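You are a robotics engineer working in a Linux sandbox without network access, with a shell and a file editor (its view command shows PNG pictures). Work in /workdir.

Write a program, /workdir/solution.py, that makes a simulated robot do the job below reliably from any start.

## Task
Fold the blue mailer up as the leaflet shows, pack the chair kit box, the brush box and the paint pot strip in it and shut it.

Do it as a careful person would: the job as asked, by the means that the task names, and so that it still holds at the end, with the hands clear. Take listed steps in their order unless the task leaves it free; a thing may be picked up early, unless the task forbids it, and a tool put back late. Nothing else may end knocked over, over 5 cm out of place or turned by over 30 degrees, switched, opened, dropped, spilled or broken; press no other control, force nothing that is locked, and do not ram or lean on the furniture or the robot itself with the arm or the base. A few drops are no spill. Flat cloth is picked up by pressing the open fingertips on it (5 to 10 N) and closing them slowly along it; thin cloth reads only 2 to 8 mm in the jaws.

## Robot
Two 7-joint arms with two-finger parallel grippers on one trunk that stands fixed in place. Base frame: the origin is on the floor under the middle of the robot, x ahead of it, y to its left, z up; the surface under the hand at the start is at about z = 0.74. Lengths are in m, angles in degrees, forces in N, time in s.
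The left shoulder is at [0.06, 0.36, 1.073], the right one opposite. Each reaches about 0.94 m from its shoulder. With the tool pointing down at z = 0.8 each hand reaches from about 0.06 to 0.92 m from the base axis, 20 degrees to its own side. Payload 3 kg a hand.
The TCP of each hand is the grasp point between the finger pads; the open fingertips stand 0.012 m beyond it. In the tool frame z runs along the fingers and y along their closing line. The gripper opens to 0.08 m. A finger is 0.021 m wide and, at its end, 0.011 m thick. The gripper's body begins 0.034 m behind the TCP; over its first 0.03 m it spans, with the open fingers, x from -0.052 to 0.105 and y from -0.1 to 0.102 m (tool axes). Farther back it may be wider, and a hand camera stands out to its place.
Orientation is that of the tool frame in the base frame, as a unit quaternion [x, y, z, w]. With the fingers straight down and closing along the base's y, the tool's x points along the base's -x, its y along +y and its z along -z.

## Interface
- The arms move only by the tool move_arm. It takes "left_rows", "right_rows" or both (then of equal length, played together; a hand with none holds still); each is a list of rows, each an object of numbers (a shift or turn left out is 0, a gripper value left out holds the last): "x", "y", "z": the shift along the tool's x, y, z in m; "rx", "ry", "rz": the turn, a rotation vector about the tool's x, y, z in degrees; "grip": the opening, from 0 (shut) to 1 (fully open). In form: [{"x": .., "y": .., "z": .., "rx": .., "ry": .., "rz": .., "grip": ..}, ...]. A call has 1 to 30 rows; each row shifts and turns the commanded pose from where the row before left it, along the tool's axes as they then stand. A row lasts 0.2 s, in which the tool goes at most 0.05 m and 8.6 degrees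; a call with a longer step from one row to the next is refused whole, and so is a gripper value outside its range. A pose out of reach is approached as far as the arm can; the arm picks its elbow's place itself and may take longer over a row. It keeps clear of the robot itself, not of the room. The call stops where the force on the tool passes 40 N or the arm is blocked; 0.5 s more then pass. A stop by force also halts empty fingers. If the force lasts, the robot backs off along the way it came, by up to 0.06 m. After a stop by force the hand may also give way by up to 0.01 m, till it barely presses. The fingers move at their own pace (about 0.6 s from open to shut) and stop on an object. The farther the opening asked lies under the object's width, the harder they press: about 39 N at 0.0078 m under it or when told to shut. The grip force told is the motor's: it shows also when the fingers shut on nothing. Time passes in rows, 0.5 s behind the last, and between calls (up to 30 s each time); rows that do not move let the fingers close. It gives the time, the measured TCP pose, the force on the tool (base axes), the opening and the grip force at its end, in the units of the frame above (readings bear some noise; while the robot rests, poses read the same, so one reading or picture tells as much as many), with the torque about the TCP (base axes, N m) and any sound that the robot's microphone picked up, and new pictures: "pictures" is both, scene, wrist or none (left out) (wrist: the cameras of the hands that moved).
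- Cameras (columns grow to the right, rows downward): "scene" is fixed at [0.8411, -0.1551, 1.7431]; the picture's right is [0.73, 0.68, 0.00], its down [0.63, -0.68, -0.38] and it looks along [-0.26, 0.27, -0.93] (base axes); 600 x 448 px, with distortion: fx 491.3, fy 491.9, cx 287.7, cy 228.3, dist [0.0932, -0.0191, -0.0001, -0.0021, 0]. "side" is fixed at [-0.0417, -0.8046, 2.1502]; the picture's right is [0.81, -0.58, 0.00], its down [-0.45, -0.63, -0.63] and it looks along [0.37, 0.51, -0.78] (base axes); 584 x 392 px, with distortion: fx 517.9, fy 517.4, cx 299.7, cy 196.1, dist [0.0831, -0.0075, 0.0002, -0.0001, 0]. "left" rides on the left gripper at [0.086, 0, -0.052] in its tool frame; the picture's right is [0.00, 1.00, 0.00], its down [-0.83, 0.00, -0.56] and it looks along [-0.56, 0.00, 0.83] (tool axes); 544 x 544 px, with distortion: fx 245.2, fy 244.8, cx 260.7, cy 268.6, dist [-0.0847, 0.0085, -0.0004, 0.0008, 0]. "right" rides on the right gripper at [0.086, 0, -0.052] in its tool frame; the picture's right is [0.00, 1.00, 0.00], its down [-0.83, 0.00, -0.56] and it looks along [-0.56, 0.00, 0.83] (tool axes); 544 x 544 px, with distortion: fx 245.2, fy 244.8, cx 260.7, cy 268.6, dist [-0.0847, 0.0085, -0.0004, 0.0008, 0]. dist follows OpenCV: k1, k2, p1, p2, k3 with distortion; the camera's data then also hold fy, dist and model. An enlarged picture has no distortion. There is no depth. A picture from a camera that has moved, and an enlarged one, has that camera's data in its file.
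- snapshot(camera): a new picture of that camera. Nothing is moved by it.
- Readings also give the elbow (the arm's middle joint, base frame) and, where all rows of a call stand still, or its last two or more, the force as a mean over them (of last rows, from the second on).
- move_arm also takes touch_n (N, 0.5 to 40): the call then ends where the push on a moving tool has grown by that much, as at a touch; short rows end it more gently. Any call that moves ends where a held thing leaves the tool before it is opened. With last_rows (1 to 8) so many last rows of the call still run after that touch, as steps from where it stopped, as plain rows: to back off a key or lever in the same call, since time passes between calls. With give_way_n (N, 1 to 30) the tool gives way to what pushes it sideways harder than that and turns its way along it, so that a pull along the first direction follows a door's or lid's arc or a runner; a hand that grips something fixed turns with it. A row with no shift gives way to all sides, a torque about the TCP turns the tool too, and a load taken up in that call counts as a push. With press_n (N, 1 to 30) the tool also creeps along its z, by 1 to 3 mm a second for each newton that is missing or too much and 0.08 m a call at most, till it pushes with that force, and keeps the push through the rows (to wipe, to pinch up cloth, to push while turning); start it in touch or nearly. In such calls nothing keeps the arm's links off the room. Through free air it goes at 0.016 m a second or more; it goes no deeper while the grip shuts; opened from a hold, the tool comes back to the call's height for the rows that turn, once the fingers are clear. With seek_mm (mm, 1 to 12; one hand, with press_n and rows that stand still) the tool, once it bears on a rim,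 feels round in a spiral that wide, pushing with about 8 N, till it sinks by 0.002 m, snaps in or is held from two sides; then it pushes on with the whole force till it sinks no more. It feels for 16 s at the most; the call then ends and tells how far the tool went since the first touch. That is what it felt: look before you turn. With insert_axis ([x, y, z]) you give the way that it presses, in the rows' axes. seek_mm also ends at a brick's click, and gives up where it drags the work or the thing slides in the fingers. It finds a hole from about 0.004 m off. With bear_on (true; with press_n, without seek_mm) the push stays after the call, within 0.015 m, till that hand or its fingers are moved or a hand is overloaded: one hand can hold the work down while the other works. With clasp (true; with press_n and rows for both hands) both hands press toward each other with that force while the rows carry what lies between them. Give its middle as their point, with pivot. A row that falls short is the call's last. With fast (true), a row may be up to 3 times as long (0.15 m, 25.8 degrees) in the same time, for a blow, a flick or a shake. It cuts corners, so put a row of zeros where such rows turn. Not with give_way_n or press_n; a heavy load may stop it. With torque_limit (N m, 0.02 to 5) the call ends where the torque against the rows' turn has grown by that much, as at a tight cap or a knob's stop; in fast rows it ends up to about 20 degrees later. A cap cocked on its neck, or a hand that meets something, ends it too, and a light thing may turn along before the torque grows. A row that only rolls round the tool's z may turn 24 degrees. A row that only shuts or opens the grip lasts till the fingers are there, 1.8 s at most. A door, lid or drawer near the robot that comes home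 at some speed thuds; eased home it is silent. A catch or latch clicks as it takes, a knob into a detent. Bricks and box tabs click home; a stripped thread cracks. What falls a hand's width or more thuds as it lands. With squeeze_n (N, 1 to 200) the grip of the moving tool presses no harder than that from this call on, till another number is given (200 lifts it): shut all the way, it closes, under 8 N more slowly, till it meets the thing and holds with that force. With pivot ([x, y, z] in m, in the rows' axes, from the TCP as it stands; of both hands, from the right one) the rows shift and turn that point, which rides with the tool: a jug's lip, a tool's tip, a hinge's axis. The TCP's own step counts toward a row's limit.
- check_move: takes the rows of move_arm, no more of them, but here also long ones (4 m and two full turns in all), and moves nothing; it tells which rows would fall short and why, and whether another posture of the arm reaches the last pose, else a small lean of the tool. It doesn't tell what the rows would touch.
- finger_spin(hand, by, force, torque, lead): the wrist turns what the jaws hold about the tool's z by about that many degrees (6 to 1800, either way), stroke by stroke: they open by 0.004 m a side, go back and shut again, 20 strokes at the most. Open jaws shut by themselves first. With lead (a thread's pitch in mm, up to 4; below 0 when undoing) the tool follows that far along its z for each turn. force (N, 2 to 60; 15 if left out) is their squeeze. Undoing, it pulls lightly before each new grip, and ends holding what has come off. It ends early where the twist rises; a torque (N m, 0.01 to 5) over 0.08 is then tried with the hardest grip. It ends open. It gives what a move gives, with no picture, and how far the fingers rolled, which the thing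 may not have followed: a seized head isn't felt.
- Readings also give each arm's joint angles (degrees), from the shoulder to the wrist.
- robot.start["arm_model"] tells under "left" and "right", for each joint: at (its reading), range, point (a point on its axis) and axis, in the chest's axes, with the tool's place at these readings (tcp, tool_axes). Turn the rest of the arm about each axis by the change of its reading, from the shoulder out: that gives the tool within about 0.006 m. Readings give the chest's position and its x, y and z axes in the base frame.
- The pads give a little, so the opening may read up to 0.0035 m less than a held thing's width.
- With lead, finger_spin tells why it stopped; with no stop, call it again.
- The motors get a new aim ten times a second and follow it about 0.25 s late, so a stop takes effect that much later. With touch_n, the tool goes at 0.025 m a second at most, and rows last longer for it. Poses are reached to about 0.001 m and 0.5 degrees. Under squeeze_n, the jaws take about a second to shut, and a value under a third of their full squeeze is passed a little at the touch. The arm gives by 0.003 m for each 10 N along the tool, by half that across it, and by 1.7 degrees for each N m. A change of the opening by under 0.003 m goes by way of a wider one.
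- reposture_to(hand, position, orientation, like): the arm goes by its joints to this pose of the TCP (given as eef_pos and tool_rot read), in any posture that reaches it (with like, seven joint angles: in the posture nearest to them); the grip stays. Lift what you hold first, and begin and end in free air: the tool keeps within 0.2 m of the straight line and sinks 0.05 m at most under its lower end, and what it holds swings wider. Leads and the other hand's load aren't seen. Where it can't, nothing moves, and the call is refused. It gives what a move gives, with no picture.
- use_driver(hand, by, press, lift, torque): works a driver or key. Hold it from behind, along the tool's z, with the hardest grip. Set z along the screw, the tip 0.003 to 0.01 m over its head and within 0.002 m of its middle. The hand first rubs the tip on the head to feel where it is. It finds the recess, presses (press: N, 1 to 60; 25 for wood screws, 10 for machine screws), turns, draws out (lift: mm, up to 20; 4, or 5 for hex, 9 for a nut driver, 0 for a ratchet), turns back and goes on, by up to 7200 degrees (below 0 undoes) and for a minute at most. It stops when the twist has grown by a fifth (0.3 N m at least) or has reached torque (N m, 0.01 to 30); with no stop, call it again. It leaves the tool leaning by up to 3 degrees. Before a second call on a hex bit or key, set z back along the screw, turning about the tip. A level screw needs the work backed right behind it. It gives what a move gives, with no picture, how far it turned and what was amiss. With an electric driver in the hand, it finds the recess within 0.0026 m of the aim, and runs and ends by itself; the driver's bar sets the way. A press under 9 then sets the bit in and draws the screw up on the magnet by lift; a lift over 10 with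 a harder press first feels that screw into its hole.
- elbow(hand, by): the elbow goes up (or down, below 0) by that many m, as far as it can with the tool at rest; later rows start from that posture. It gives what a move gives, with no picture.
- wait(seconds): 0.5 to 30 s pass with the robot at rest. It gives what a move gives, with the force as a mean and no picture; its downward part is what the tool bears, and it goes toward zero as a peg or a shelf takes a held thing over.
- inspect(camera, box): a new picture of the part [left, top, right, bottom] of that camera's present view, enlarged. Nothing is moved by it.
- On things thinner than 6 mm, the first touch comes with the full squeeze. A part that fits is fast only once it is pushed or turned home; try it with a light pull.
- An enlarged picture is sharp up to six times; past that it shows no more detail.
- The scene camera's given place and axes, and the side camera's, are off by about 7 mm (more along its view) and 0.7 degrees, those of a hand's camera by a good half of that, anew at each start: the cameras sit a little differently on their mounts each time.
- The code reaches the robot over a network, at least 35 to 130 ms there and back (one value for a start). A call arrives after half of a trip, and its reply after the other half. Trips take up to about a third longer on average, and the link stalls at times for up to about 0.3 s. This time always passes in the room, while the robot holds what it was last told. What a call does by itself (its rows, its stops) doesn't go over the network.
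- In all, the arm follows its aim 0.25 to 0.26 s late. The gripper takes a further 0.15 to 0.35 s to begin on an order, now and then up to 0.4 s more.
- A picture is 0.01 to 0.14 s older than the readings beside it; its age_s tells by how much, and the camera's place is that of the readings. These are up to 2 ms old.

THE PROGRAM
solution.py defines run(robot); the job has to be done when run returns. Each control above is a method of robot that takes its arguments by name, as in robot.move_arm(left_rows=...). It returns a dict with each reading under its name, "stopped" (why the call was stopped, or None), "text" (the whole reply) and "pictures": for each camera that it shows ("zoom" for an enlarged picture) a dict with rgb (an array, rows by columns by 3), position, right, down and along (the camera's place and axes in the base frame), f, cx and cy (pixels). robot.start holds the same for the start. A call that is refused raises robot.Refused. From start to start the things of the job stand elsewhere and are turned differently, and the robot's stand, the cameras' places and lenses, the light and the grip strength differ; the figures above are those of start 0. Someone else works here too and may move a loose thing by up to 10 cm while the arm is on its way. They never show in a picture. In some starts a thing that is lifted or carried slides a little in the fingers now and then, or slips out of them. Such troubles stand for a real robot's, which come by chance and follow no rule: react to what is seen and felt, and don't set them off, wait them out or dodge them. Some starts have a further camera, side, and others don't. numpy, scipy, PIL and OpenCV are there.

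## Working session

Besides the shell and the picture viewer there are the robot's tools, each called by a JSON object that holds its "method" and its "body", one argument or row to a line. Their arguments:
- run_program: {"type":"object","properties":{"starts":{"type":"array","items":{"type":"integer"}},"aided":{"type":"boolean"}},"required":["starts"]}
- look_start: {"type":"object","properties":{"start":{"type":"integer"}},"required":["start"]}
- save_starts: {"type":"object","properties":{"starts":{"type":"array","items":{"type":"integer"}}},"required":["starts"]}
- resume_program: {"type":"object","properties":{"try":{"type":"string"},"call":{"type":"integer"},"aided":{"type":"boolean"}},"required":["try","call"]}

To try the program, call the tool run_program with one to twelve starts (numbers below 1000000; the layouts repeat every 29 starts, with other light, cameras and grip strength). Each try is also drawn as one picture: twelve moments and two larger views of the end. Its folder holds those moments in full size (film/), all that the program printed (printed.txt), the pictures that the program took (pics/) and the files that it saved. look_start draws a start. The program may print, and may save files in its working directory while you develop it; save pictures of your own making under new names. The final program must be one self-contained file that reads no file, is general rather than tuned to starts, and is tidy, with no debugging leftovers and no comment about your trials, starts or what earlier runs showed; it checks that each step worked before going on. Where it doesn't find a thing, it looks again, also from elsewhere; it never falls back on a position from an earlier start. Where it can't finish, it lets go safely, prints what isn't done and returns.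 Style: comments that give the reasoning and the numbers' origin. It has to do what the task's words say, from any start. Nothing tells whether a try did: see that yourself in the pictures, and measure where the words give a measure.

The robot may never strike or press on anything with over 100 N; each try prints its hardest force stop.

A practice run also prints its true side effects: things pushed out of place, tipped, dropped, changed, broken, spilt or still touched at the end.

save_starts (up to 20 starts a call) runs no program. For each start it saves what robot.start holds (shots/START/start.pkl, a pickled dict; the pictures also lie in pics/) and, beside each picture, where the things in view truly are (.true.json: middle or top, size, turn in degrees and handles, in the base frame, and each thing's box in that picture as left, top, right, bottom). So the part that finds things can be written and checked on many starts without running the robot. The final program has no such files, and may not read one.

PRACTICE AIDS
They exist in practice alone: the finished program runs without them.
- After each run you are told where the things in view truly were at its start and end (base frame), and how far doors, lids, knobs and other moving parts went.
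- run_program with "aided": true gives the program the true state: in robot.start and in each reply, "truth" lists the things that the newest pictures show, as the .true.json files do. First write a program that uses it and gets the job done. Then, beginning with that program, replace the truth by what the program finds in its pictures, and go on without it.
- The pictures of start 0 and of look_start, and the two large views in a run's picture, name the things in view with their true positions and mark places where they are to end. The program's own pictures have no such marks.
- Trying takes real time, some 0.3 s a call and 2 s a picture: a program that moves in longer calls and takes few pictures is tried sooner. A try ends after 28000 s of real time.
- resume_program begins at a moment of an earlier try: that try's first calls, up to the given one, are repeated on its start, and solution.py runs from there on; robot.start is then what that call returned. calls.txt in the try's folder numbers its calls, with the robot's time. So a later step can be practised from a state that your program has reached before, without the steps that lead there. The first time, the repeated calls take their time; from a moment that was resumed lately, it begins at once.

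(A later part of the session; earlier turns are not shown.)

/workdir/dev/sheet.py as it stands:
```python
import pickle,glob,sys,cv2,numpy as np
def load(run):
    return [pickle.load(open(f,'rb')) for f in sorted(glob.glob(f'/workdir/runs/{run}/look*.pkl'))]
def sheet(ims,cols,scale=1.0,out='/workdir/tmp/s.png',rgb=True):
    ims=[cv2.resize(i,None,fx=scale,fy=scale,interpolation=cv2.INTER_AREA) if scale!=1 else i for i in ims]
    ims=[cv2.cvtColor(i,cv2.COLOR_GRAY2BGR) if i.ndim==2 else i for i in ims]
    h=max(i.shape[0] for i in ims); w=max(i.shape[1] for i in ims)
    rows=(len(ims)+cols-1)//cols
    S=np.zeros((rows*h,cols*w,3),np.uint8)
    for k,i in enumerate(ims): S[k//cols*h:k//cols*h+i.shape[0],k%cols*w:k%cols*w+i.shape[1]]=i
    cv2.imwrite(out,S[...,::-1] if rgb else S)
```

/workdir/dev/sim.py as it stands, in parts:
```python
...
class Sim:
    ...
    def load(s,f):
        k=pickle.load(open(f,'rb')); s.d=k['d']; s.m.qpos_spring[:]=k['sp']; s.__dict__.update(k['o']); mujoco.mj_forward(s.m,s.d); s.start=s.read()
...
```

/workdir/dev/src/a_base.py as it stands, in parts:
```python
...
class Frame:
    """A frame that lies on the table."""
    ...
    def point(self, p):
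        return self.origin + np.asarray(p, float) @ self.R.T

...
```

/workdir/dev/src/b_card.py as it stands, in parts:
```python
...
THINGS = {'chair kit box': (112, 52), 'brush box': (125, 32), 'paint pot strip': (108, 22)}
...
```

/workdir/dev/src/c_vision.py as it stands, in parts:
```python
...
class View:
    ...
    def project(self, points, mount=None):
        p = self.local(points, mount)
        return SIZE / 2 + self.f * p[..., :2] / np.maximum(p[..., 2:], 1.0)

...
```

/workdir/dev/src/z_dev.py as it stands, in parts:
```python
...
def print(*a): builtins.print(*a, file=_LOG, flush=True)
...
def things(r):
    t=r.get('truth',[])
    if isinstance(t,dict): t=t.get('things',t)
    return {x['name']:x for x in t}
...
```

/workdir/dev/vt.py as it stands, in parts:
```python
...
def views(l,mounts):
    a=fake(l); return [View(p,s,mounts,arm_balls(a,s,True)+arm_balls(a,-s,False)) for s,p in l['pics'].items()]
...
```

```bash
cd /workdir; sed -n 1,330p dev/src/e_job.py
```

```text
# ------------------------------------------------------------------------- poses at the card

def lookout(side):
    """From here the hand's camera sees the whole box, and the hand is clear of the other one."""
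    return camera_pose(np.array([side * 227.0, -66.0, 320.0]), np.array([0.0, 50.0, 115.0]))


def across(side, lean, pitch=0.0):
    """Tool axes with the closing line across a side wall and the body leaning outward."""
    return rot(X, pitch) @ rot(Y, side * lean) @ axes(-Z, -X)


def aside(side):
    """Half way between the lookout and the poses with the camera on top, so the wrist turns the near way."""
    return Pose((side * 240, -20, 230), across(side, 25))


def resting(point, R, gap=None):
    """The pose in which the lowest corner of the shut fingertips is as high as the point."""
    return tip(np.asarray(point) + Z * (FINGER_HALF * abs(R[2, 0]) + FINGER_THICK * abs(R[2, 1])), R, gap=gap)


class Pinch:
    """A grip on the front wall, near one end of it and leaning outward to make room for the other hand."""

    def __init__(self, side, x=58.0, height=57.0, lean=30.0):
        self.side, self.x, self.height, self.lean = side, x, height, lean

    def pose(self, angle, y=-HALF_DEPTH, z=HALF_CARD):
        """The hand's pose when the wall stands at the angle over its crease at (y, z)."""
        c, s = cs(angle)
        R = rot(X, 90 - angle) @ rot(Y, self.side * self.lean) @ axes(-Z, -self.side * Y)
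        return Pose((self.side * self.x, y - self.height * c, z + self.height * s), R)

    def fork(self, angle, slope, depth, below, gap):
        """Open jaws, sloping down toward the wall; the lower pad reaches depth past its edge, below it."""
        (c, s), (C, S) = cs(angle), cs(slope)
        along, off = depth - FINGER_END, gap / 2 - below
        return Pose((self.side * self.x, -HALF_DEPTH - FRONT_HEIGHT * c - HALF_CARD * s + along * C + off * S,
                     HALF_CARD + FRONT_HEIGHT * s - HALF_CARD * c - along * S + off * C), self.pose(slope).R, gap)


def level_hand(side, slope):
    """Tool axes of a hand that comes level from the side to grip a flap that rises at this slope."""
    return rot(X, slope - 90) @ leaning(outward(side), 90)


def tuck_pose(side, back, lid, tuck, stretch=0.0, least=0.0):
    """A grip on the side of the tuck flap, 48 from its crease, for these angles of the three creases."""
    slope = back + lid + tuck
    return Pose((side * 60, *(on_lid(back, lid, LID_LENGTH) + (48 + stretch) * np.array(cs(slope)))),
                level_hand(side, max(slope, least)))


def tipped(y, z, angle):
    """Where (y, z) goes when the floor panel is tipped up about its back crease."""
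    c, s = cs(angle)
    return HALF_DEPTH - (HALF_DEPTH - y) * c + z * s, (HALF_DEPTH - y) * s + z * c


# ----------------------------------------------------------------------------------- the job

class Job:
    OVERHANG = 32.0      # of the front wall past the table's edge: room for a finger under it

    def __init__(self, robot):
        self.arms = Arms(robot)
        self.eyes = Eyes(self.arms)
        self.fold = dict(FLAT)       # the creases' angles as last seen or as expected
        self.pinch = None            # the grip that holds the box now
        self.edge = self.front_at_rest = None

    @property
    def box(self):
        return self.arms.frame

    def lid_angles(self):
        return self.fold['back wall'], self.fold['lid'], self.fold['tuck flap']

    def expect(self, angles):
        self.fold.update(angles)

    def park(self, side):
        self.arms.go(side, Pose((470, -side * 430, 300), axes(-Z, Y)), frame=ROOM)

    def look(self, *loose):
        """Measures the box's place and the loose creases with the cameras of the free hands."""
        free = [side for side in NAME if not self.pinch or self.pinch.side != side]
        self.arms.together({side: [lookout(side).opened(80)] for side in free})
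        for side in free:
            self.arms.relax(side)
        self.arms.frame, self.fold = self.eyes.fit_box(free, self.box, self.fold, loose)

    # ------------------------------------------------------------------- sliding the blank

    def blank_goal(self):
        x = self.edge - self.OVERHANG + HALF_DEPTH + FRONT_HEIGHT
        return best_place(self.eyes.clearance, [x], [-90.0], outline_points(20) @ ((1.05, 0, 0), (0, 1, 0)))[0]

    def blank_at_edge(self):
        goal = self.blank_goal()
        return abs(self.box.x - goal.x) < 7 and -10 < self.box.y - goal.y < 30 and abs(wrap(self.box.yaw + 90)) < 4

    def carry(self, cage, frames):
        arms, blank = self.arms, self.box
        low = 1.2        # higher, a fingertip may ride up on the card; lower, it may stick to the table
        half_way = frames[len(frames) // 2].yaw
        half_way = blank.yaw + wrap(half_way - blank.yaw)
        # The fingertips stay square to the card; of the four ways, that with most travel in the wrist.
        turns = {side: 90 * round((roll - half_way) / 90) for side, roll in ((LEFT, 30), (RIGHT, 75))}

        def corner(frame, side, out, z, gap=None):       # a hand leans about the corner of its fingertips
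            (place, way), square = cage[side], rot(Z, turns[side]) @ axes(-Z, Y)
            lean, _ = reach_corner(side, frame.point((*place, 0))[:2], frame.R[:2, :2] @ way)
            x, y, _ = square.T @ (*(-FINGER_THICK * way), 0)
            return tip((*(place + (out - FINGER_THICK) * way), z), rot((way[1], -way[0], 0), lean) @ square, x, y, gap)

        def both(*spots, **options):
            arms.together({side: [corner(self.box, side, *spot) for spot in spots] for side in NAME}, **options)

        self.turn_wrists({side: blank.pose(corner(blank, side, 12, 130)) for side in NAME})
        both((12, 130, 0), (12, 40))
        if not self.eyes.blank_still_at(blank):
            return both((12, 130))
        both((12, 15))
        both((12, 5), step=8)
        both((12, low), (1, low), step=4)
        arms.together({side: [ROOM.local_pose(frame.pose(corner(frame, side, 1, low))) for frame in frames]
                       for side in NAME}, step=9, turn=2.6, frame=ROOM)
        arms.frame = frames[-1]
        both((6, 2), (10, 25), step=8)
        both((25, 130))

    def turn_wrists(self, goals):
        """Goes to downward poses by way of the wrists' middle, so that neither turns into its stop."""
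        self.arms.together({side: [Pose(ROOM.local((goal.p + self.arms.aim[side].p) / 2), rot(Z, 45) @ axes(-Z, Y)),
                                   ROOM.local_pose(goal)] for side, goal in goals.items()}, frame=ROOM)

    def bring_blank(self):
        """One move of the blank toward the edge, with its front wall toward the robot."""
        plan = plan_carry(self.box, self.blank_goal(), self.edge, self.eyes.clearance)
        if not plan:
            raise Trouble('no two corners of the blank are in reach')
        self.carry(*plan)

    def look_at_blank(self):
        self.arms.frame = self.eyes.find_blank(self.box)
        for side in NAME:
            self.arms.relax(side)

    # ---------------------------------------------------------------------- holding the box

    def pin(self, side, x, y, azimuth):
        """Holds the flat card down at (x, y) with the shut fingers, leaning out of the other hand's way."""
        arms, R = self.arms, leaning(azimuth, 32)
        arms.go(side, resting((x, y, 110), R, gap=0), resting((x, y, 40), R))
        arms.relax(side)
        arms.go(side, resting((x, y, 8), R), step=10)
        arms.press(side, 6)
        arms.press(side, 25, bear_on=True)
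        for _ in range(2):       # a leaning hand also pushes sideways, by 3.5 N for each mm it is off
            drift = arms.force(side) * (1, 1, 0)
            if np.linalg.norm(drift) > 2:
                arms.go(side, *[arms.aimed(side).moved(*drift / 3.5)] * 3, press_n=25, bear_on=True,
                        insert_axis=[float(v) for v in R.T @ -Z])

    def lift_off(self, side, out=80.0):
        here = self.arms.aimed(side)
        self.arms.go(side, here.moved(z=20), here.moved(x=side * out, z=130), aside(side))

    def check_pinch(self, side, what):
        if not 1.5 < self.arms.gap(side) < 5.5:      # the card reads 2.5 to 3
            raise Trouble(f'the {what} is not in the jaws')

    def bear_down(self):
        self.check_pinch(self.pinch.side, 'front wall')
        self.arms.press(self.pinch.side, 5, rows=4)
        self.arms.press(self.pinch.side, 10, rows=3, bear_on=True)

    def hold(self, side):
        """Has this hand hold the box by its front wall and press it to the table."""
        if self.pinch and self.pinch.side == side:
            return
        if self.pinch:
            self.let_go()
            self.look()
        arms, pinch = self.arms, Pinch(side)
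        pose = pinch.pose(min(self.fold['front wall'] + 2, 88))
        arms.go(side, pose.back(60).moved(z=30).opened(48), pose.back(40))
        arms.go(side, pose, step=20)
        arms.grip(side, 0)
        self.check_pinch(side, 'front wall')
        self.pinch = pinch
        arms.go(side, pinch.pose(90))
        self.bear_down()
        self.expect({'front wall': 90})

    def let_go(self):
        if self.pinch:
            arms, side = self.arms, self.pinch.side
            arms.go(side, self.pinch.pose(max(self.front_at_rest, 64)))
            arms.grip(side, 32)
            arms.go(side, arms.aimed(side).back(70), lookout(side))
            self.pinch = None
            self.expect({'front wall': self.front_at_rest})

    def make_room(self, areas, hands=()):
        """Slides the held box to where it and these areas round it are clear, and these poses in reach."""
        arms, pinch, angle = self.arms, self.pinch, self.fold['front wall']
        areas = areas + [area(RIGHT, -135, 135, 50, 245, high=True)]        # under the lid
        areas += [area(side, 0, 228 if self.fold[part(side, 'outer wall')] < 20 else 135, -60, 60) for side in NAME]
        goal, cost = best_place(self.eyes.clearance, np.arange(self.edge + 67, 680, 6), np.arange(-102.0, -65, 6),
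                                np.vstack(areas), hands)
        if cost(self.box) > cost(goal) + 25 or self.box.x < self.edge + 60:
            arms.go(pinch.side, pinch.pose(angle, z=2.5))
            arms.frame = goal
            arms.go(pinch.side, pinch.pose(angle, z=2.5), pinch.pose(angle), step=15, turn=3)
            self.bear_down()

    def tuck_approach(self, side):
        """The poses that lead to the grip on the tuck flap."""
        grip = tuck_pose(side, *self.lid_angles(), least=60 if self.fold['lid'] < -20 else 0)     # clear of the table
        return [grip.moved(x=side * 100, y=-30, z=90).opened(80), grip.moved(x=side * 55, z=8), grip]

    def room_for_tuck(self, side, *areas):
        poses = self.tuck_approach(side)
        y = poses[-1].p[1]
        self.make_room([area(side, 90, 190, y - 100, y + 70), area(side, 90, 330, y - 60, y + 30), *areas],
                       [(side, pose) for pose in poses])

    def take_tuck(self, side):
        self.arms.go(side, aside(side), *self.tuck_approach(side), step=30)
        self.arms.grip(side, 0)
        self.check_pinch(side, 'tuck flap')

    def swing(self, side, *keys, count=8):
        """Leads the held tuck flap through these (back wall, lid, tuck, stretch)."""
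        self.arms.go(side, *[tuck_pose(side, *key) for key in between(keys, count)], step=15)

    def drop_tuck(self, side):
        self.arms.grip(side, 64)
        here = self.arms.aimed(side)
        self.arms.go(side, here.back(100), here.back(140).moved(z=80), aside(side))

    # ------------------------------------------------------------------------ front and back

    def raise_walls(self):
        """Forks the front wall up at the table's edge, then turns the floor over onto the pinned lid."""
        arms, pinch = self.arms, Pinch(RIGHT, x=62.0, height=57.5, lean=0.0)
        start, slope, end = self.fold['front wall'], 48.0, 56.0
        arms.go(LEFT, aside(LEFT))
        self.pin(LEFT, -45, 5, 150)
        fork = pinch.fork(start, slope, 22, 4, 48)
        arms.go(RIGHT, fork.moved(y=-21, z=110).opened(48), fork.moved(y=-21), step=30)
        arms.go(RIGHT, fork, step=8)
        arms.go(RIGHT, *[pinch.fork(*key, 0, 48) for key in between([(start, slope, 22), (end, end, 20)], 11)],
                *[pinch.fork(end, end, 20, 0, gap) for gap in (38, 28, 18, 10, 3)])
        arms.grip(RIGHT, 0)
        self.expect({'front wall': 28})
        self.check_pinch(RIGHT, 'front wall')
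        arms.go(LEFT, arms.aimed(LEFT).moved(z=20), arms.aimed(LEFT).moved(z=60))
        if self.box.x > 540:     # on a far table the lid is only in reach while the floor overhangs
            held = arms.aimed(RIGHT)
            arms.frame = Frame(max(self.box.x - 100, 535), self.box.y, self.box.yaw)
            arms.go(RIGHT, held, step=12)
        self.pin(LEFT, -62, 200, 150)

        def page(angle):     # the floor turned up about its back crease, the hand nearly as it was
            return pinch.pose(end + angle / 21, *tipped(-HALF_DEPTH - 0.5, HALF_CARD, angle))

        # Turned by 128, the back wall stays at about 50 once the floor lies flat again.
        arms.go(RIGHT, *map(page, np.linspace(5, 128, 22)), *map(page, np.linspace(123, 60, 10)))
        self.check_pinch(RIGHT, 'front wall')
        self.lift_off(LEFT)
        box = self.box
        arms.frame = Frame(max(box.x + 15, self.edge + 75), box.y, box.yaw)
        arms.go(RIGHT, pinch.pose(80, z=6), step=8, turn=3)
        arms.press(RIGHT, 5, rows=10)
        pinch.height = (arms.pose(RIGHT).p[2] - HALF_CARD) / cs(80)[1]      # the wall slips a little in the jaws
        arms.go(RIGHT, pinch.pose(80))
        self.pinch, self.front_at_rest = pinch, 45.0
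        self.expect({'front wall': 80, 'back wall': 51})
        self.bear_down()
        self.room_for_tuck(LEFT)

    def crease_lid(self):
        """With the tuck flap for a handle, folds the back wall far in, the lid back and the tuck in.

        The lid then hangs back, out of the hands' way, and its weight no longer opens the back wall.
        """
        self.hold(RIGHT)
        self.take_tuck(LEFT)
        back, lid, tuck = self.lid_angles()
        # Wall and lid are one straight strut.  It kinks the right way if it is pushed together while the
        # wall is still near its rest and the tuck is bent backward: to 22 over level, the wrist's limit.
        kink = [(back + 2, 0, 20 - back, 2), (back + 19, -33, 36 - back, 0)] if lid > -20 else []
        self.swing(LEFT, (back, lid, tuck, 0), *kink, count=6)
        self.swing(LEFT, (back + 19, -33, 36 - back, 0), (99, -50, -10, 0), count=8)
        self.swing(LEFT, (99, -50, -10, 0), (138, -100, 40, 0), count=14)
        self.swing(LEFT, (138, -100, 40, 0), (112, -95, 88, 0), (70, -45, 48, 0))
        self.check_pinch(LEFT, 'tuck flap')
        self.drop_tuck(LEFT)
        self.expect({'back wall': 62, 'lid': -47, 'tuck flap': 42})

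    def overfold_front(self):
        """Presses the front wall down to about 148, from where it springs back to nearly upright."""
        arms, R = self.arms, across(RIGHT, 12)
        arms.go(LEFT, aside(LEFT))
        self.pin(LEFT, -140, -10, 180)
        self.let_go()

        def on_wall(angle):
            c, s = cs(angle)
            return tip((42, -HALF_DEPTH - 54 * c - HALF_CARD * s, HALF_CARD + 54 * s - HALF_CARD * c), R, x=-FINGER_HALF)

        arms.go(RIGHT, tip((42, -125, 110), R, gap=0), tip((42, -125, 35), R))
        arms.go(RIGHT, on_wall(90), *map(on_wall, np.linspace(97, 138, 7)), step=10)
        arms.press(RIGHT, 8, 16, 24, way=unit((0, 0.3, -0.95)))
        arms.go(RIGHT, *map(on_wall, np.linspace(135, 90, 7)), tip((42, -85, 50), R), tip((42, -85, 110), R), step=15)
        arms.go(RIGHT, lookout(RIGHT))
        self.lift_off(LEFT)
        self.front_at_rest = 83.0
        self.expect({'front wall': 83})

    # ---------------------------------------------------------------------------- side walls

    def fold_ear(self, side, end):
        """One finger of the open jaws sweeps the ear round to 171; it springs back to about 85."""
        wall = self.fold[END[end] + ' wall']
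```

```bash
cd /workdir; sed -n 330,640p dev/src/e_job.py
```

```text
        wall = self.fold[END[end] + ' wall']
        yields = wall < 75       # a back wall that no side holds yet gives way to the push
        # Through the ear, the finger first drags such a wall upright and later pushes it back.
        turns, walls = ((0, 15, 70, 110, 171), (wall, 80, 84, 68, wall - 16)) if yields else ((90, 171), (wall + 2, wall))
        R, gap = across(side, 20, 10 if end == BACK and not yields else 0), 44

        def finger(x, y, z):
            return tip((side * x, end * y, z), R, y=side * (gap + FINGER_THICK) / 2)

        def on_ear(angle):       # 33 from the ear's crease and 28 up the wall
            (c, s), (C, S) = cs(angle), cs(np.interp(angle, turns, walls))
            up, inward = np.interp(angle, (50, 95), (57, 28)), 33 * s - HALF_CARD * c
            normal = unit((s, c * S))
            off = normal * (abs(normal) @ (FINGER_THICK / 2, FINGER_HALF))
            # An ear that leans over the finger bears on it with its top edge, and would wedge under
            # the flare of the shank; so until the ear is upright the fingertip keeps near that edge.
            z = HALF_CARD + np.interp(angle, (70, 100), (57 - 16 / S, 28)) * S + inward * C
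            return finger(EAR_CREASE + 33 * c + HALF_CARD * s + off[0], HALF_DEPTH + up * C - inward * S + off[1],
                          max(np.interp(angle, (110, 140), (37, 28 if yields else 37)), z))

        arms, y = self.arms, HALF_DEPTH + 64 * cs(walls[0])[0] + 26
        arms.go(side, finger(165, y, 130).opened(gap), finger(165, y, 42))
        arms.go(side, finger(120, y, 42), on_ear(0), step=12)
        arms.go(side, *map(on_ear, np.linspace(10, 171, 17)), *map(on_ear, np.arange(156, 60, -15)),
                on_ear(66).moved(z=55), step=25)
        self.expect({ear(side, end): 85})

    def fold_ears(self, side):
        self.hold(-side)
        self.make_room([area(side, 90, 230, -110, 150)])
        for end in (BACK, FRONT):
            if self.fold[ear(side, end)] < 72:
                self.fold_ear(side, end)
        self.arms.go(side, self.arms.aimed(side).moved(x=side * 40, z=80))

    def raise_side(self, side):
        """Tips the box up so that a finger gets under the side wall, and creases the wall upright."""
        self.hold(-side)
        self.make_room([area(side, 90, 305, -90, 40)])
        arms, pinch, R = self.arms, self.pinch, leaning(outward(side), 50)
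        rigid = self.fold[part(-side, 'inner wall')] > 60        # the front wall is locked to the floor
        tilt = 26.0 if rigid else 30.0

        def finger(x, y, z):
            return tip((side * x, y, z), R, x=FINGER_HALF)

        def under(angle, tilt, radius=108.0):
            c, s = cs(angle)
            y, z = tipped(np.interp(angle, (30, 70), (-27, -1)), radius * s, tilt)
            return finger(HALF_WIDTH + radius * c, y - 11, z)

        def holder(tilt):
            return pinch.pose(90 + rigid * tilt, *tipped(-HALF_DEPTH, 1.0, tilt))

        entry = finger(202, tipped(-27, 0, tilt)[0] - 11, 19)
        arms.go(side, aside(side), entry.back(100).moved(z=30).opened(0), entry.back(60))
        arms.go(-side, *map(holder, np.linspace(0, tilt, 8)))
        arms.go(side, entry, under(0, tilt, 112), *[under(a, tilt) for a in np.linspace(5, 30, 6)], step=12)
        keys = between([(30, tilt), (55, 0)], 8)
        arms.together({side: [under(*key) for key in keys], -side: [holder(t) for _, t in keys]})
        self.bear_down()
        arms.go(side, *[under(a, 0, 104) for a in np.linspace(61, 97, 7)])
        arms.go(side, finger(60, -12, 94), finger(50, -12, 80), step=8)      # on over the top, creasing that too
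        arms.go(side, finger(70, -12, 105), finger(130, -12, 112), finger(190, -12, 110), finger(210, -12, 150), step=20)
        arms.go(side, aside(side))
        self.expect({part(side, 'outer wall'): 45, part(side, 'wall top'): 38, part(side, 'inner wall'): 10})

    def roll_side(self, side):
        """Straddles the raised wall with the open jaws, so that the palm rolls its upper half down inside."""
        arms = self.arms

        def straddle(x, z, lean, gap):       # (x, z) is the end of the outer pad
            return tip((side * x, -4, z), across(side, lean), y=-side * gap / 2, gap=gap)

        # The inner finger sticks to the card, so it first swings on an arc about the wall's foot.
        arc = [(215, 52, 45, 56), (182, 56, 45, 56), (155, 67, 45, 56), (125, 69, 45, 56), (100, 63, 45, 55), (90, 52, 45, 54)]
        down = [arc[-1], (90, 52, 35, 50), (90, 50, 25, 44), (90, 45, 15, 38), (90.5, 36, 4, 36), (91, 29, 0, 33)]
        arms.go(side, straddle(225, 140, 45, 56), straddle(*arc[0]), *[straddle(*key) for key in between(arc, 4)])
        self.let_go()        # the jaws hold the box from here on, and the wrists would meet
        arms.go(side, *[straddle(*key) for key in between(down, 4)])
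        arms.press(side, 6, 15)
        # Eased off by 4, the jaws bring the tab over its slot; loosely shut, they let the palm push it home.
        z = arms.pose(side).p[2] - FINGER_END + 4
        shut = straddle(90.2, z, 0, 9.6).opened(0)
        arms.heard = ''
        for pose, options in [(straddle(90.2, z, 0, gap), {}) for gap in (27, 21, 15, 10)] + [(shut, {}), (shut, {'squeeze_n': 5})]:
            for _ in range(3):       # the wall springing in the jaws can pass for a lost load, and end the call
                if not arms.go(side, pose, pose, pose, **options):
                    break
        arms.press(side, 6, 15, 28)
        arms.grip(side, 28, squeeze_n=200)
        arms.go(side, straddle(99, 110, 0, 28), straddle(130, 170, 0, 28))
        self.expect({part(side, name): 90 for name in ('outer wall', 'wall top', 'inner wall', 'front ear', 'back ear')})
        self.expect({'back wall': max(self.fold['back wall'], 84)})

    def lock_first_side(self, side):
        """The wall top only comes down over upright ears, so the other hand holds the back wall up."""
        self.room_for_tuck(-side, area(side, 90, 240, -50, 30))
        self.let_go()
        self.look('back wall', 'lid', 'tuck flap')
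        self.take_tuck(-side)
        back, lid, tuck = self.lid_angles()
        # Folded to 80, the tuck's spring keeps the free floor panel down on the table; yet it slides a little.
        self.swing(-side, (back, lid, max(tuck, 60 - back - lid), 0), (back + 4, lid, 80, 0), (97, -35, 80, 0))
        self.expect({'back wall': 90, 'lid': -30, 'tuck flap': 82})
        self.arms.go(side, lookout(side))
        for _ in range(3):
            self.arms.frame, self.fold = self.eyes.fit_box([side], self.box, self.fold, ('back wall', 'lid', 'tuck flap'))
            if self.fold['back wall'] > 87:
                break
            self.arms.go(-side, tuck_pose(-side, 97, -35, 80), step=8)
        self.roll_side(side)
        self.swing(-side, (97, -35, 80, 0), (86, -42, 45, 0))
        self.drop_tuck(-side)
        self.expect({'back wall': 88, 'lid': -49, 'tuck flap': 46})

    def lock_second_side(self, side):
        self.hold(-side)
        self.make_room([area(side, 90, 240, -40, 30)])
        self.roll_side(side)

    # --------------------------------------------------------------------------------- the lid

    def fold_wing(self, side):
        """Pinches the wing round to 66, then pushes it flat on the lid; it springs back to about 94."""
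        self.hold(-side)
        self.make_room([area(side, 90, 220, 50, 200, high=True)])
        arms, (back, lid, _) = self.arms, self.lid_angles()
        slope = max(back + lid + 8, 30)

        def at(slope, out, off, turn, gap, finger=False):
            normal = np.cross(X, (0, *cs(slope)))
            c, s = cs(turn)
            closing = side * normal * c - X * s
            R = axes(np.cross(-Y, closing), closing)
            p = (side * (WING_CREASE + out), *on_lid(back + 3, slope - back - 3, 57, off))
            return tip(p, R, y=-side * gap / 2, gap=gap) if finger else Pose(p, R, gap)

        def pinching(angle, turn, gap):
            return at(slope, *(50 * np.array(cs(angle))), turn, gap)

        def pushing(slope, out, off, share):     # the lid gives way under the push, to 22 below level
            return at(slope - (slope + 22) * share, out, off, 66, 24, finger=True)

        push = [(19, 41, 0), (4, 44, 0), (-10, 43, 0.05), (-23, 39, 0.18), (-35, 33, 0.36), (-46, 25, 0.55),
                (-54, 16, 0.75), (-57, 6, 1)]
        arms.go(side, at(slope, 110, 70, 60, 70), at(slope, 85, 25, 38, 70), pinching(0, 38, 70), step=30)
        arms.go(side, *[pinching(*key) for key in between([(0, 38, 70), (38, 38, 8)], 10)],
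                *[pinching(a, a, 8) for a in np.linspace(44, 66, 5)])
        arms.go(side, *[pushing(slope, *key) for key in push[:3]], step=5)
        arms.go(side, *[pushing(slope, *key) for key in push[3:]], step=8, turn=4)
        arms.go(side, *[pushing(slope - 8, *key) for key in push[-2:0:-1]], step=12)
        arms.go(side, *[pushing(slope, *key, 0) for key in ((10, 50), (20, 85), (90, 110))], step=20)
        self.expect({part(side, 'lid wing'): 94, 'lid': -63})

    def pin_side(self, side):
        """Lays a nearly level hand on a side wall's top, where the lid passes it."""
        arms, R = self.arms, leaning(outward(side), 82)

        def at(x, z):
            return tip((side * x, -22, z), R, x=-FINGER_HALF)

        arms.go(side, aside(side), at(155, 120).opened(0), at(85.5, 95))
        arms.go(side, at(85.5, 74), step=10)
        arms.press(side, 6)
        arms.press(side, 18, bear_on=True)

    def shut(self):
        """Lifts the lid from behind, then lowers it with the open jaws astride the tuck's crease.

        One finger bears on the lid and the other bends the tuck in, so its edge passes the front wall.
        """
        arms, side, gap = self.arms, LEFT, 62.0
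        back, lid, _ = self.lid_angles()
        slope = back + lid + 11
        self.pin_side(-side)

        def hand(yz, roll, gap, x=50.0):
            return tip((side * x, *yz), level_hand(side, roll - 90), gap=gap)

        def behind(slope, roll, off=-15.0, x=50.0):
            return hand(on_lid(86, slope - 86, 76, off), roll, 0, x)

        def astride(opening, from_crease, roll, gap=gap):    # placed by where the back finger meets the lid
            c, s = cs(roll)
            spot = on_lid(back, 180 - back - opening, LID_LENGTH - from_crease, -HALF_CARD)
            return hand(spot + (gap / 2 * c + FINGER_HALF * s, gap / 2 * s - FINGER_HALF * c), roll, gap)

        def bending(opening, tuck, down_tuck):       # the front finger meets the tuck that far from its crease
            corner = HALF_CARD * np.tan(np.radians(tuck / 2))
            c, s = cs(tuck)
            skew = np.degrees(np.arcsin((down_tuck + corner) * s / gap))
            return astride(opening, gap * cs(skew)[0] - (down_tuck + corner) * c - corner, 180 - opening + skew)

        arms.go(side, aside(side), behind(slope + 40, 180, x=190), behind(slope, 180, -36, x=130),
                behind(slope, 180, -36), step=30)
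        arms.go(side, *[behind(*key) for key in [(slope, 175)] + between([(slope, 175), (105, 120)], 7)], step=12)
        arms.go(side, *[astride(75, 20, 122, g) for g in np.linspace(0, gap, 6)])
        # The tuck is bent no further than its way in needs: its spring against the wall keeps the lid shut.
        keys = [(72, 40, 50), (62, 62, 50), (54, 82, 49), (46, 98, 47), (38, 107, 45), (32, 107, 42), (26, 105, 33),
                (21, 103, 24)]
        arms.go(side, *[bending(*key) for key in between(keys, 5)])
        arms.go(side, astride(21, 40, 182), step=5)
        arms.go(side, *[astride(*key, 182) for key in between([(21, 40), (1, 30)], 10)])
        arms.press(side, 6)
        here = arms.aimed(side)
        arms.go(side, here.moved(z=50), here.back(100).moved(z=100), aside(side))
        self.lift_off(-side, 100)
        self.expect({'back wall': 88, 'lid': 88, 'tuck flap': 90, 'front wall': 85})

    def press_lid(self):
        arms, R = self.arms, across(LEFT, 10)
        arms.go(LEFT, resting((0, -32, 150), R, gap=0), resting((0, -32, 95), R))
        arms.go(LEFT, resting((0, -32, 80), R), step=8)
        arms.press(LEFT, 5, 12)
        arms.go(LEFT, resting((0, -32, 150), R))

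    # --------------------------------------------------------------------------------- packing

    def pack(self, name):
        arms, width = self.arms, THINGS[name][1]
        level = list(THINGS).index(name)
        self.park(LEFT)
        things = self.eyes.find_things()
        for hover in (90, 45):
            thing, top = things[name]
            R = rot(Z, (thing.yaw + 45) % 180 - 45) @ axes(-Z, Y)
            arms.go(RIGHT, Pose((thing.x, thing.y, top + hover + 60), R, 80), Pose((thing.x, thing.y, top + hover), R), frame=ROOM)
            things = self.eyes.refit_things(things)
        thing, top = things[name]
        room = {-1: 9.0, 1: 9.0}
        for other, (frame, _) in things.items():
            x, y, _ = thing.local(frame.origin)
            if other != name and abs(x) < 70:
                way = int(np.sign(y))
                room[way] = min(room[way], (abs(y) - (width + THINGS[other][1]) / 2 - FINGER_THICK) / 2)
        R = rot(Z, (thing.yaw + 45) % 180 - 45) @ axes(-Z, Y)
        grasp = Pose(ROOM.local(thing.point((0, (room[1] - room[-1]) / 2, top + 4))), R)
        arms.go(RIGHT, grasp.moved(z=20).opened(width + room[1] + room[-1]), grasp.moved(z=20), frame=ROOM)
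        if arms.go(RIGHT, grasp, step=10, touch_n=8, frame=ROOM):
            raise Trouble('a finger came down on something')
        arms.grip(RIGHT, 0)
        arms.go(RIGHT, grasp.moved(z=30), step=10, frame=ROOM)
        if abs(arms.gap(RIGHT) - width + 2) > 4:
            raise Trouble(f'the {name} is not in the jaws')
        R = axes(-Z, -Y)
        arms.go(RIGHT, grasp.moved(z=150), frame=ROOM)
        arms.go(RIGHT, Pose((0, -10, 190), R), Pose((0, 2, 110), R), step=30)
        arms.go(RIGHT, Pose((0, 2, max(46, 3 + THING_HEIGHT * (level + 1) + 5)), R), step=10, touch_n=8)
        arms.grip(RIGHT, width + 10)
        arms.go(RIGHT, Pose((0, 2, 110), R), Pose((0, -10, 190), R), step=25)

    # ------------------------------------------------------------------------------ the whole

    def work(self):
        self.edge, self.arms.frame = self.eyes.survey()
        for _ in range(8):
            if self.blank_at_edge():
                break
            self.bring_blank()
            self.look_at_blank()
        self.raise_walls()
        self.look('back wall')
        self.crease_lid()
        self.look('back wall', 'lid', 'tuck flap')
        self.overfold_front()
        self.look('front wall', 'back wall')
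        self.fold_ears(RIGHT)
        self.look('back wall', ear(RIGHT, BACK), ear(RIGHT, FRONT))
        self.raise_side(RIGHT)
        self.lock_first_side(RIGHT)
        self.look('back wall', 'lid')
        self.fold_ears(LEFT)
        self.look(ear(LEFT, BACK), ear(LEFT, FRONT))
        self.raise_side(LEFT)
        self.look()
        self.lock_second_side(LEFT)
        self.look()
        for side in (LEFT, RIGHT):
            self.fold_wing(side)
            self.look(part(side, 'lid wing'))
        self.make_room([area(LEFT, 90, 300, 0, 240)], [(RIGHT, Pose((0, 0, 46), axes(-Z, Y)))])
        self.let_go()
        self.look()
        for name in THINGS:
            self.pack(name)
        self.look()
        self.shut()
        self.look()
        self.press_lid()
        self.look()


def run(robot):
    Job(robot).work()
```

```bash
cd /workdir; ls runs/072_start54/look18*; ls shots | tr '\n' ' '; cat tmp/fb.py; cat dev/vt.py; cat dev/sm
```

```text
runs/072_start54/look180_fit_box.pkl
runs/072_start54/look181_fit_box.pkl
runs/072_start54/look182_find_things.pkl
runs/072_start54/look183_refit_things.pkl
runs/072_start54/look184_refit_things.pkl
runs/072_start54/look185_find_things.pkl
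runs/072_start54/look186_refit_things.pkl
runs/072_start54/look187_refit_things.pkl
runs/072_start54/look188_find_things.pkl
runs/072_start54/look189_refit_things.pkl
0 1 10 11 12 13 14 15 16 17 18 19 2 20 21 22 23 24 25 26 27 28 3 4 5 6 7 8 9 import glob,pickle
def truth_state(l,card):
    T=l['truth']; fold=dict(l['more'][1]); known=[]
    for n in fold:
        t=T.get('blue mailer '+n)
        if t: fold[n]=t['now']; known.append(n)
    m=T['blue mailer']; st=np.r_[m['centre'][0]*1000,m['centre'][1]*1000,m['yaw'],list(fold.values())]
    # refine the frame on the middles of the plain panels
    names=[n for n in known if len(PANELS[n][3])==4 and 'inner' not in n and all(p in known or p=='floor' for p in [PANELS[n][0],PANELS[PANELS[n][0]][0] or 'floor'])]+['floor']
    def res(v):
        Rs,o=card.panels(np.r_[v,st[3:]])
        return np.r_[np.concatenate([(Rs[card.names.index(n)]@np.r_[np.mean(PANELS[n][3],0),0]+o[card.names.index(n)])[:2]-1000*np.array(T['blue mailer'+('' if n=='floor' else ' '+n)]['centre'][:2]) for n in names]),v[2]-st[2]]
    st[:3]=least_squares(res,st[:3]).x
    return st,known
FILES=sorted(glob.glob('/workdir/runs/06[3-9]*/look*fit_box.pkl')+glob.glob('/workdir/runs/07*/look*fit_box.pkl'))
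def short(n): return ''.join(w[0] for w in n.split()).upper()
def eyes_for(l):
    e=Eyes(fake(l)); e.mounts={k:v.copy() for k,v in l['mounts'].items()}; e.shoot=lambda sides: views(l,e.mounts); return e
import sys,time,types; sys.path.insert(0,'/workdir/dev')
from sheet import *
for f in 'a_base b_card c_vision c_eyes d_plan e_job'.split(): exec(compile(open(f'/workdir/dev/src/{f}.py').read(),f,'exec'))
np.set_printoptions(precision=1, suppress=True, linewidth=200)
import json
def fake(l):
    a=Arms.__new__(Arms); a.frame=ROOM
    if 'reading' in l: a.reading=l['reading']
    else:
        a.reading={}
        for k,(p,R,g) in l['hands'].items():
            n=NAME[k]; a.reading.update({n+'_eef_pos':p/1000,n+'_tool_rot':Rotation.from_matrix(R).as_quat(),n+'_finger_gap':g/1000,n+'_elbow':(0.2,-k*0.3,1.38)})
    return a
def views(l,mounts):
    a=fake(l); return [View(p,s,mounts,arm_balls(a,s,True)+arm_balls(a,-s,False)) for s,p in l['pics'].items()]
def true_frame(T):
    m=T['blue mailer']; A=[];B=[]
    return np.array([m['centre'][0]*1000,m['centre'][1]*1000,m['yaw']])
def true_flat(T):
    # frame of the flat blank from the middles of its panels
    C={'':(0,0),' front wall':(0,-84.25),' back wall':(0,85.05),' lid':(0,168.35),' left outer wall':(-121.75,0),' right outer wall':(121.75,0),' left wall top':(-158.75,0),' right wall top':(158.75,0)}
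    A=np.array([c for n,c in C.items() if 'blue mailer'+n in T]); B=np.array([T['blue mailer'+n]['centre'][:2] for n in C if 'blue mailer'+n in T])*1000
    a=(A-A.mean(0))@[1,1j]; b=(B-B.mean(0))@[1,1j]; y=np.angle((b*a.conj()).sum()); o=B.mean(0)@[1,1j]-A.mean(0)@[1,1j]*np.exp(1j*y)
    return np.array([o.real,o.imag,np.degrees(y)])
def draw(card,v,state,crop=True,zoom=1):
    im=(v.rgb*190*(0.5+0.5*v.seen[...,None])).clip(0,255).astype(np.uint8); im=cv2.resize(im,None,fx=zoom,fy=zoom,interpolation=cv2.INTER_CUBIC)
    w,l,px,way=card.edges(v,state); t,ok=find_edges(v,px,way,2)
    for p,o in zip(px,ok): cv2.circle(im,tuple(((p+0.5)*zoom-0.5).round().astype(int).tolist()),1,(0,255,0) if o else (255,0,0),-1)
    return im[60*zoom:520*zoom,110*zoom:570*zoom].copy() if crop else im
exec(sys.stdin.read())
#!/bin/bash
# summary of the runs with this number prefix
for d in /workdir/runs/$1_*; do echo "== $(basename $d)"; grep -E "!!|FAIL|END|${2:-NOTHING}" $d/log.txt | sed -E 's/ [A-Z]+=-?[01]( |$)/ /g; s/ \(the readings are.*one//; s/approached as far as the arm can//' | cut -c1-${3:-230}; done
```

```bash
cd /workdir; python3 - <<'E'
import json,glob,cv2,numpy as np,os
tiles=[]
for s in sorted(map(int,os.listdir('shots')))[:30]:
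    for cam in ('right','scene'):
        fs=glob.glob(f'shots/{s}/pics/*{cam}.true.json')
        if not fs: continue
        t=json.load(open(fs[0])); t=t.get('things',t) if isinstance(t,dict) else t
        d={x['name']:x for x in t}
        if not all(n in d for n in('brush box','chair kit box','paint pot strip')): continue
        bs=np.array([d[n].get('box') or d[n].get('pixels') for n in('brush box','chair kit box','paint pot strip')])
        im=cv2.imread(fs[0].replace('.true.json','.png'))
        l,tp,r,b=bs[:,0].min(),bs[:,1].min(),bs[:,2].max(),bs[:,3].max()
        c=((l+r)//2,(tp+b)//2); h=int(max(r-l,b-tp)*0.7)
        im=cv2.copyMakeBorder(im,200,200,200,200,0)
        x=cv2.resize(im[int(c[1])+200-h:int(c[1])+200+h,int(c[0])+200-h:int(c[0])+200+h],(200,200),interpolation=cv2.INTER_CUBIC)
        cv2.putText(x,f'{s}{cam[0]}',(2,14),0,0.5,(0,0,0),1); tiles.append(x); break
while len(tiles)%6: tiles.append(np.zeros_like(tiles[0]))
cv2.imwrite('tmp/s.png',np.vstack([np.hstack(tiles[i:i+6]) for i in range(0,len(tiles),6)]))
print(d['brush box'],d['paint pot strip'],d['chair kit box'])
E
```

```text
{'name': 'brush box', 'centre': [0.651, -0.163, 0.76], 'size': [0.125, 0.032, 0.016], 'yaw': -128.0, 'tilt': 0, 'foot_top_z': [0.752, 0.768], 'box': [263, 244, 330, 298]} {'name': 'paint pot strip', 'centre': [0.71, -0.209, 0.76], 'size': [0.108, 0.022, 0.016], 'yaw': -128.0, 'tilt': 0, 'foot_top_z': [0.752, 0.768], 'box': [242, 278, 295, 317]} {'name': 'chair kit box', 'centre': [0.584, -0.111, 0.76], 'size': [0.112, 0.052, 0.016], 'yaw': -128.0, 'tilt': 0, 'foot_top_z': [0.752, 0.768], 'box': [296, 200, 373, 269]}
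```

View /workdir/tmp/s.png

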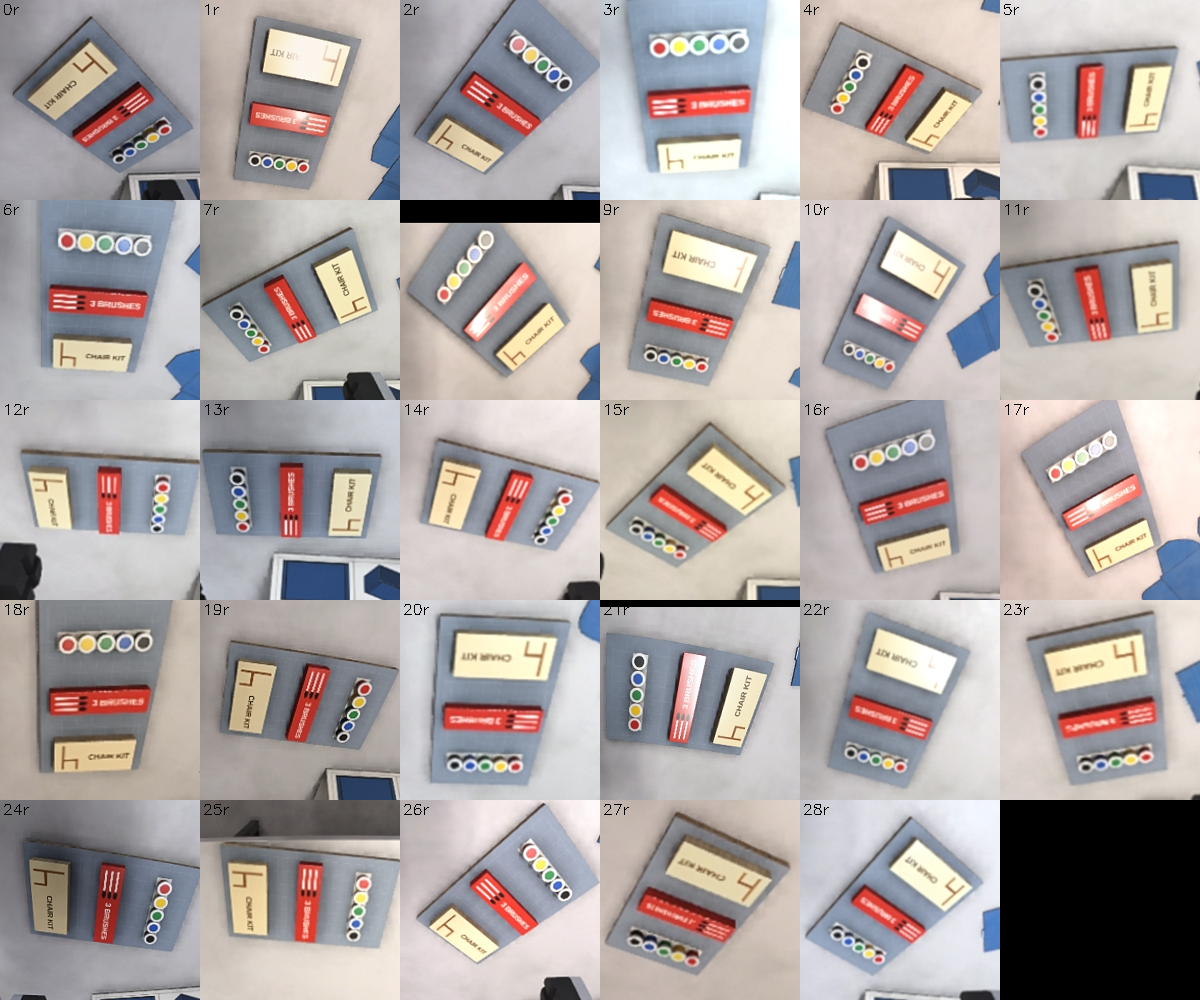

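```bash
cd /workdir; grep -E "SEE|END|LOOK" runs/074_start54/log.txt | cut -c1-200 | tail -8; python3 dev/vt.py <<'E'
import pickle,glob
tiles=[]
for f in sorted(glob.glob('/workdir/runs/072_start54/look*things.pkl')):
    l=pickle.load(open(f,'rb')); v=views(l,l['mounts'])[0]; row=[]
    for n in THINGS:
        t=l['truth'].get(n)
        if not t: row.append(np.zeros((160,300,3),np.uint8)); continue
        fr=Frame(t['centre'][0]*1000,t['centre'][1]*1000,t['yaw']); z=t['centre'][2]*1000-740+8
        g=np.stack(np.meshgrid(np.arange(-75,75,.5),np.arange(-40,40,.5),[z]),-1)[:,:,0]
        px=v.project(fr.point(g)).astype(np.float32)
        im=cv2.remap(v.rgb*(0.5+0.5*v.seen[...,None]),px,None,cv2.INTER_LINEAR); row.append((im*200).clip(0,255).astype(np.uint8))
        if '183' in f or '189' in f:
            print(n,[np.round(im[80+dy,150+int(2*x)],2).tolist() for x,dy in (((-42,0),(-21,0),(0,0),(21,0),(42,0),(0,60)) if 'pot' in n else ((-45,22),(0,22),(45,22),(0,70)))])
    tiles.append(np.hstack(row))
cv2.imwrite('/workdir/tmp/s.png',np.vstack(tiles[:7])[...,::-1])
E
```

```text
SEE low LIW=95 LLW=93 LOW=90 LWT=85 L=72 RFE=89 RIW=84 RLW=105 ROW=90 RWT=95 TF=103 | 538 134 -87.0
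SEE pressed LIW=95 LLW=93 LOW=90 LWT=85 L=72 RFE=89 RIW=84 RLW=106 ROW=90 RWT=95 TF=103 | 536 134 -85.0
SEE off BW=90 FW=90 LLW=93 LWT=85 L=72 RFE=89 RIW=84 RLW=106 ROW=90 RWT=95 TF=103 | 536 134 -85.0
LOOK 305 fit_box: BW=90 FW=90 LLW=93 LOW=90 LWT=85 L=72 RFE=89 RIW=84 RLW=93 ROW=90 RWT=95 TF=103 | 536 134 -85.0
LOOK 306 fit_box: BW=90 FW=90 LLW=93 LOW=90 LWT=85 L=72 RIW=84 RLW=93 ROW=90 RWT=95 TF=103 | 536 134 -85.0
LOOK 307 fit_box: BW=90 FW=90 LIW=95 LLW=93 LOW=90 LWT=85 L=93 RIW=84 RLW=93 ROW=90 RWT=95 TF=86 | 536 135 -86.0
SEE  BW=90 FW=90 LIW=95 LLW=93 LOW=90 LWT=85 L=93 RIW=84 RLW=93 ROW=90 RWT=95 TF=86
END BW=90 FW=90 LIW=95 LLW=93 LOW=90 LWT=85 L=93 RIW=84 RLW=93 ROW=90 RWT=95 TF=86
chair kit box [[1.059999942779541, 0.8100000023841858, 0.5699999928474426], [1.2899999618530273, 1.1200000047683716, 0.8199999928474426], [1.4500000476837158, 1.2799999713897705, 0.949999988079071], [0.6899999976158142, 0.699999988079071, 0.7099999785423279]]
brush box [[1.5099999904632568, 1.2100000381469727, 1.149999976158142], [1.4800000190734863, 0.38999998569488525, 0.2800000011920929], [1.4900000095367432, 0.4099999964237213, 0.3100000023841858], [0.9900000095367432, 1.0, 1.0299999713897705]]
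paint pot strip [[1.4199999570846558, 0.36000001430511475, 0.28999999165534973], [1.5299999713897705, 1.3600000143051147, 0.3700000047683716], [0.4099999964237213, 0.9399999976158142, 0.47999998927116394], [0.3499999940395355, 0.6100000143051147, 1.1399999856948853], [0.3199999928474426, 0.28999999165534973, 0.27000001072883606], [1.3899999856948853, 1.3200000524520874, 1.2699999809265137]]
chair kit box [[0.0, 0.0, 0.0], [0.0, 0.0, 0.0], [0.0, 0.0, 0.0], [0.0, 0.0, 0.0]]
brush box [[0.0, 0.0, 0.0], [0.0, 0.0, 0.0], [0.0, 0.0, 0.0], [0.0, 0.0, 0.0]]
paint pot strip [[1.4500000476837158, 0.4399999976158142, 0.3799999952316284], [1.559999942779541, 1.2599999904632568, 0.1599999964237213], [0.33000001311302185, 0.8100000023841858, 0.38999998569488525], [0.2800000011920929, 0.5099999904632568, 1.0], [0.25999999046325684, 0.23999999463558197, 0.23000000417232513], [0.9100000262260437, 0.9399999976158142, 0.9599999785423279]]
```

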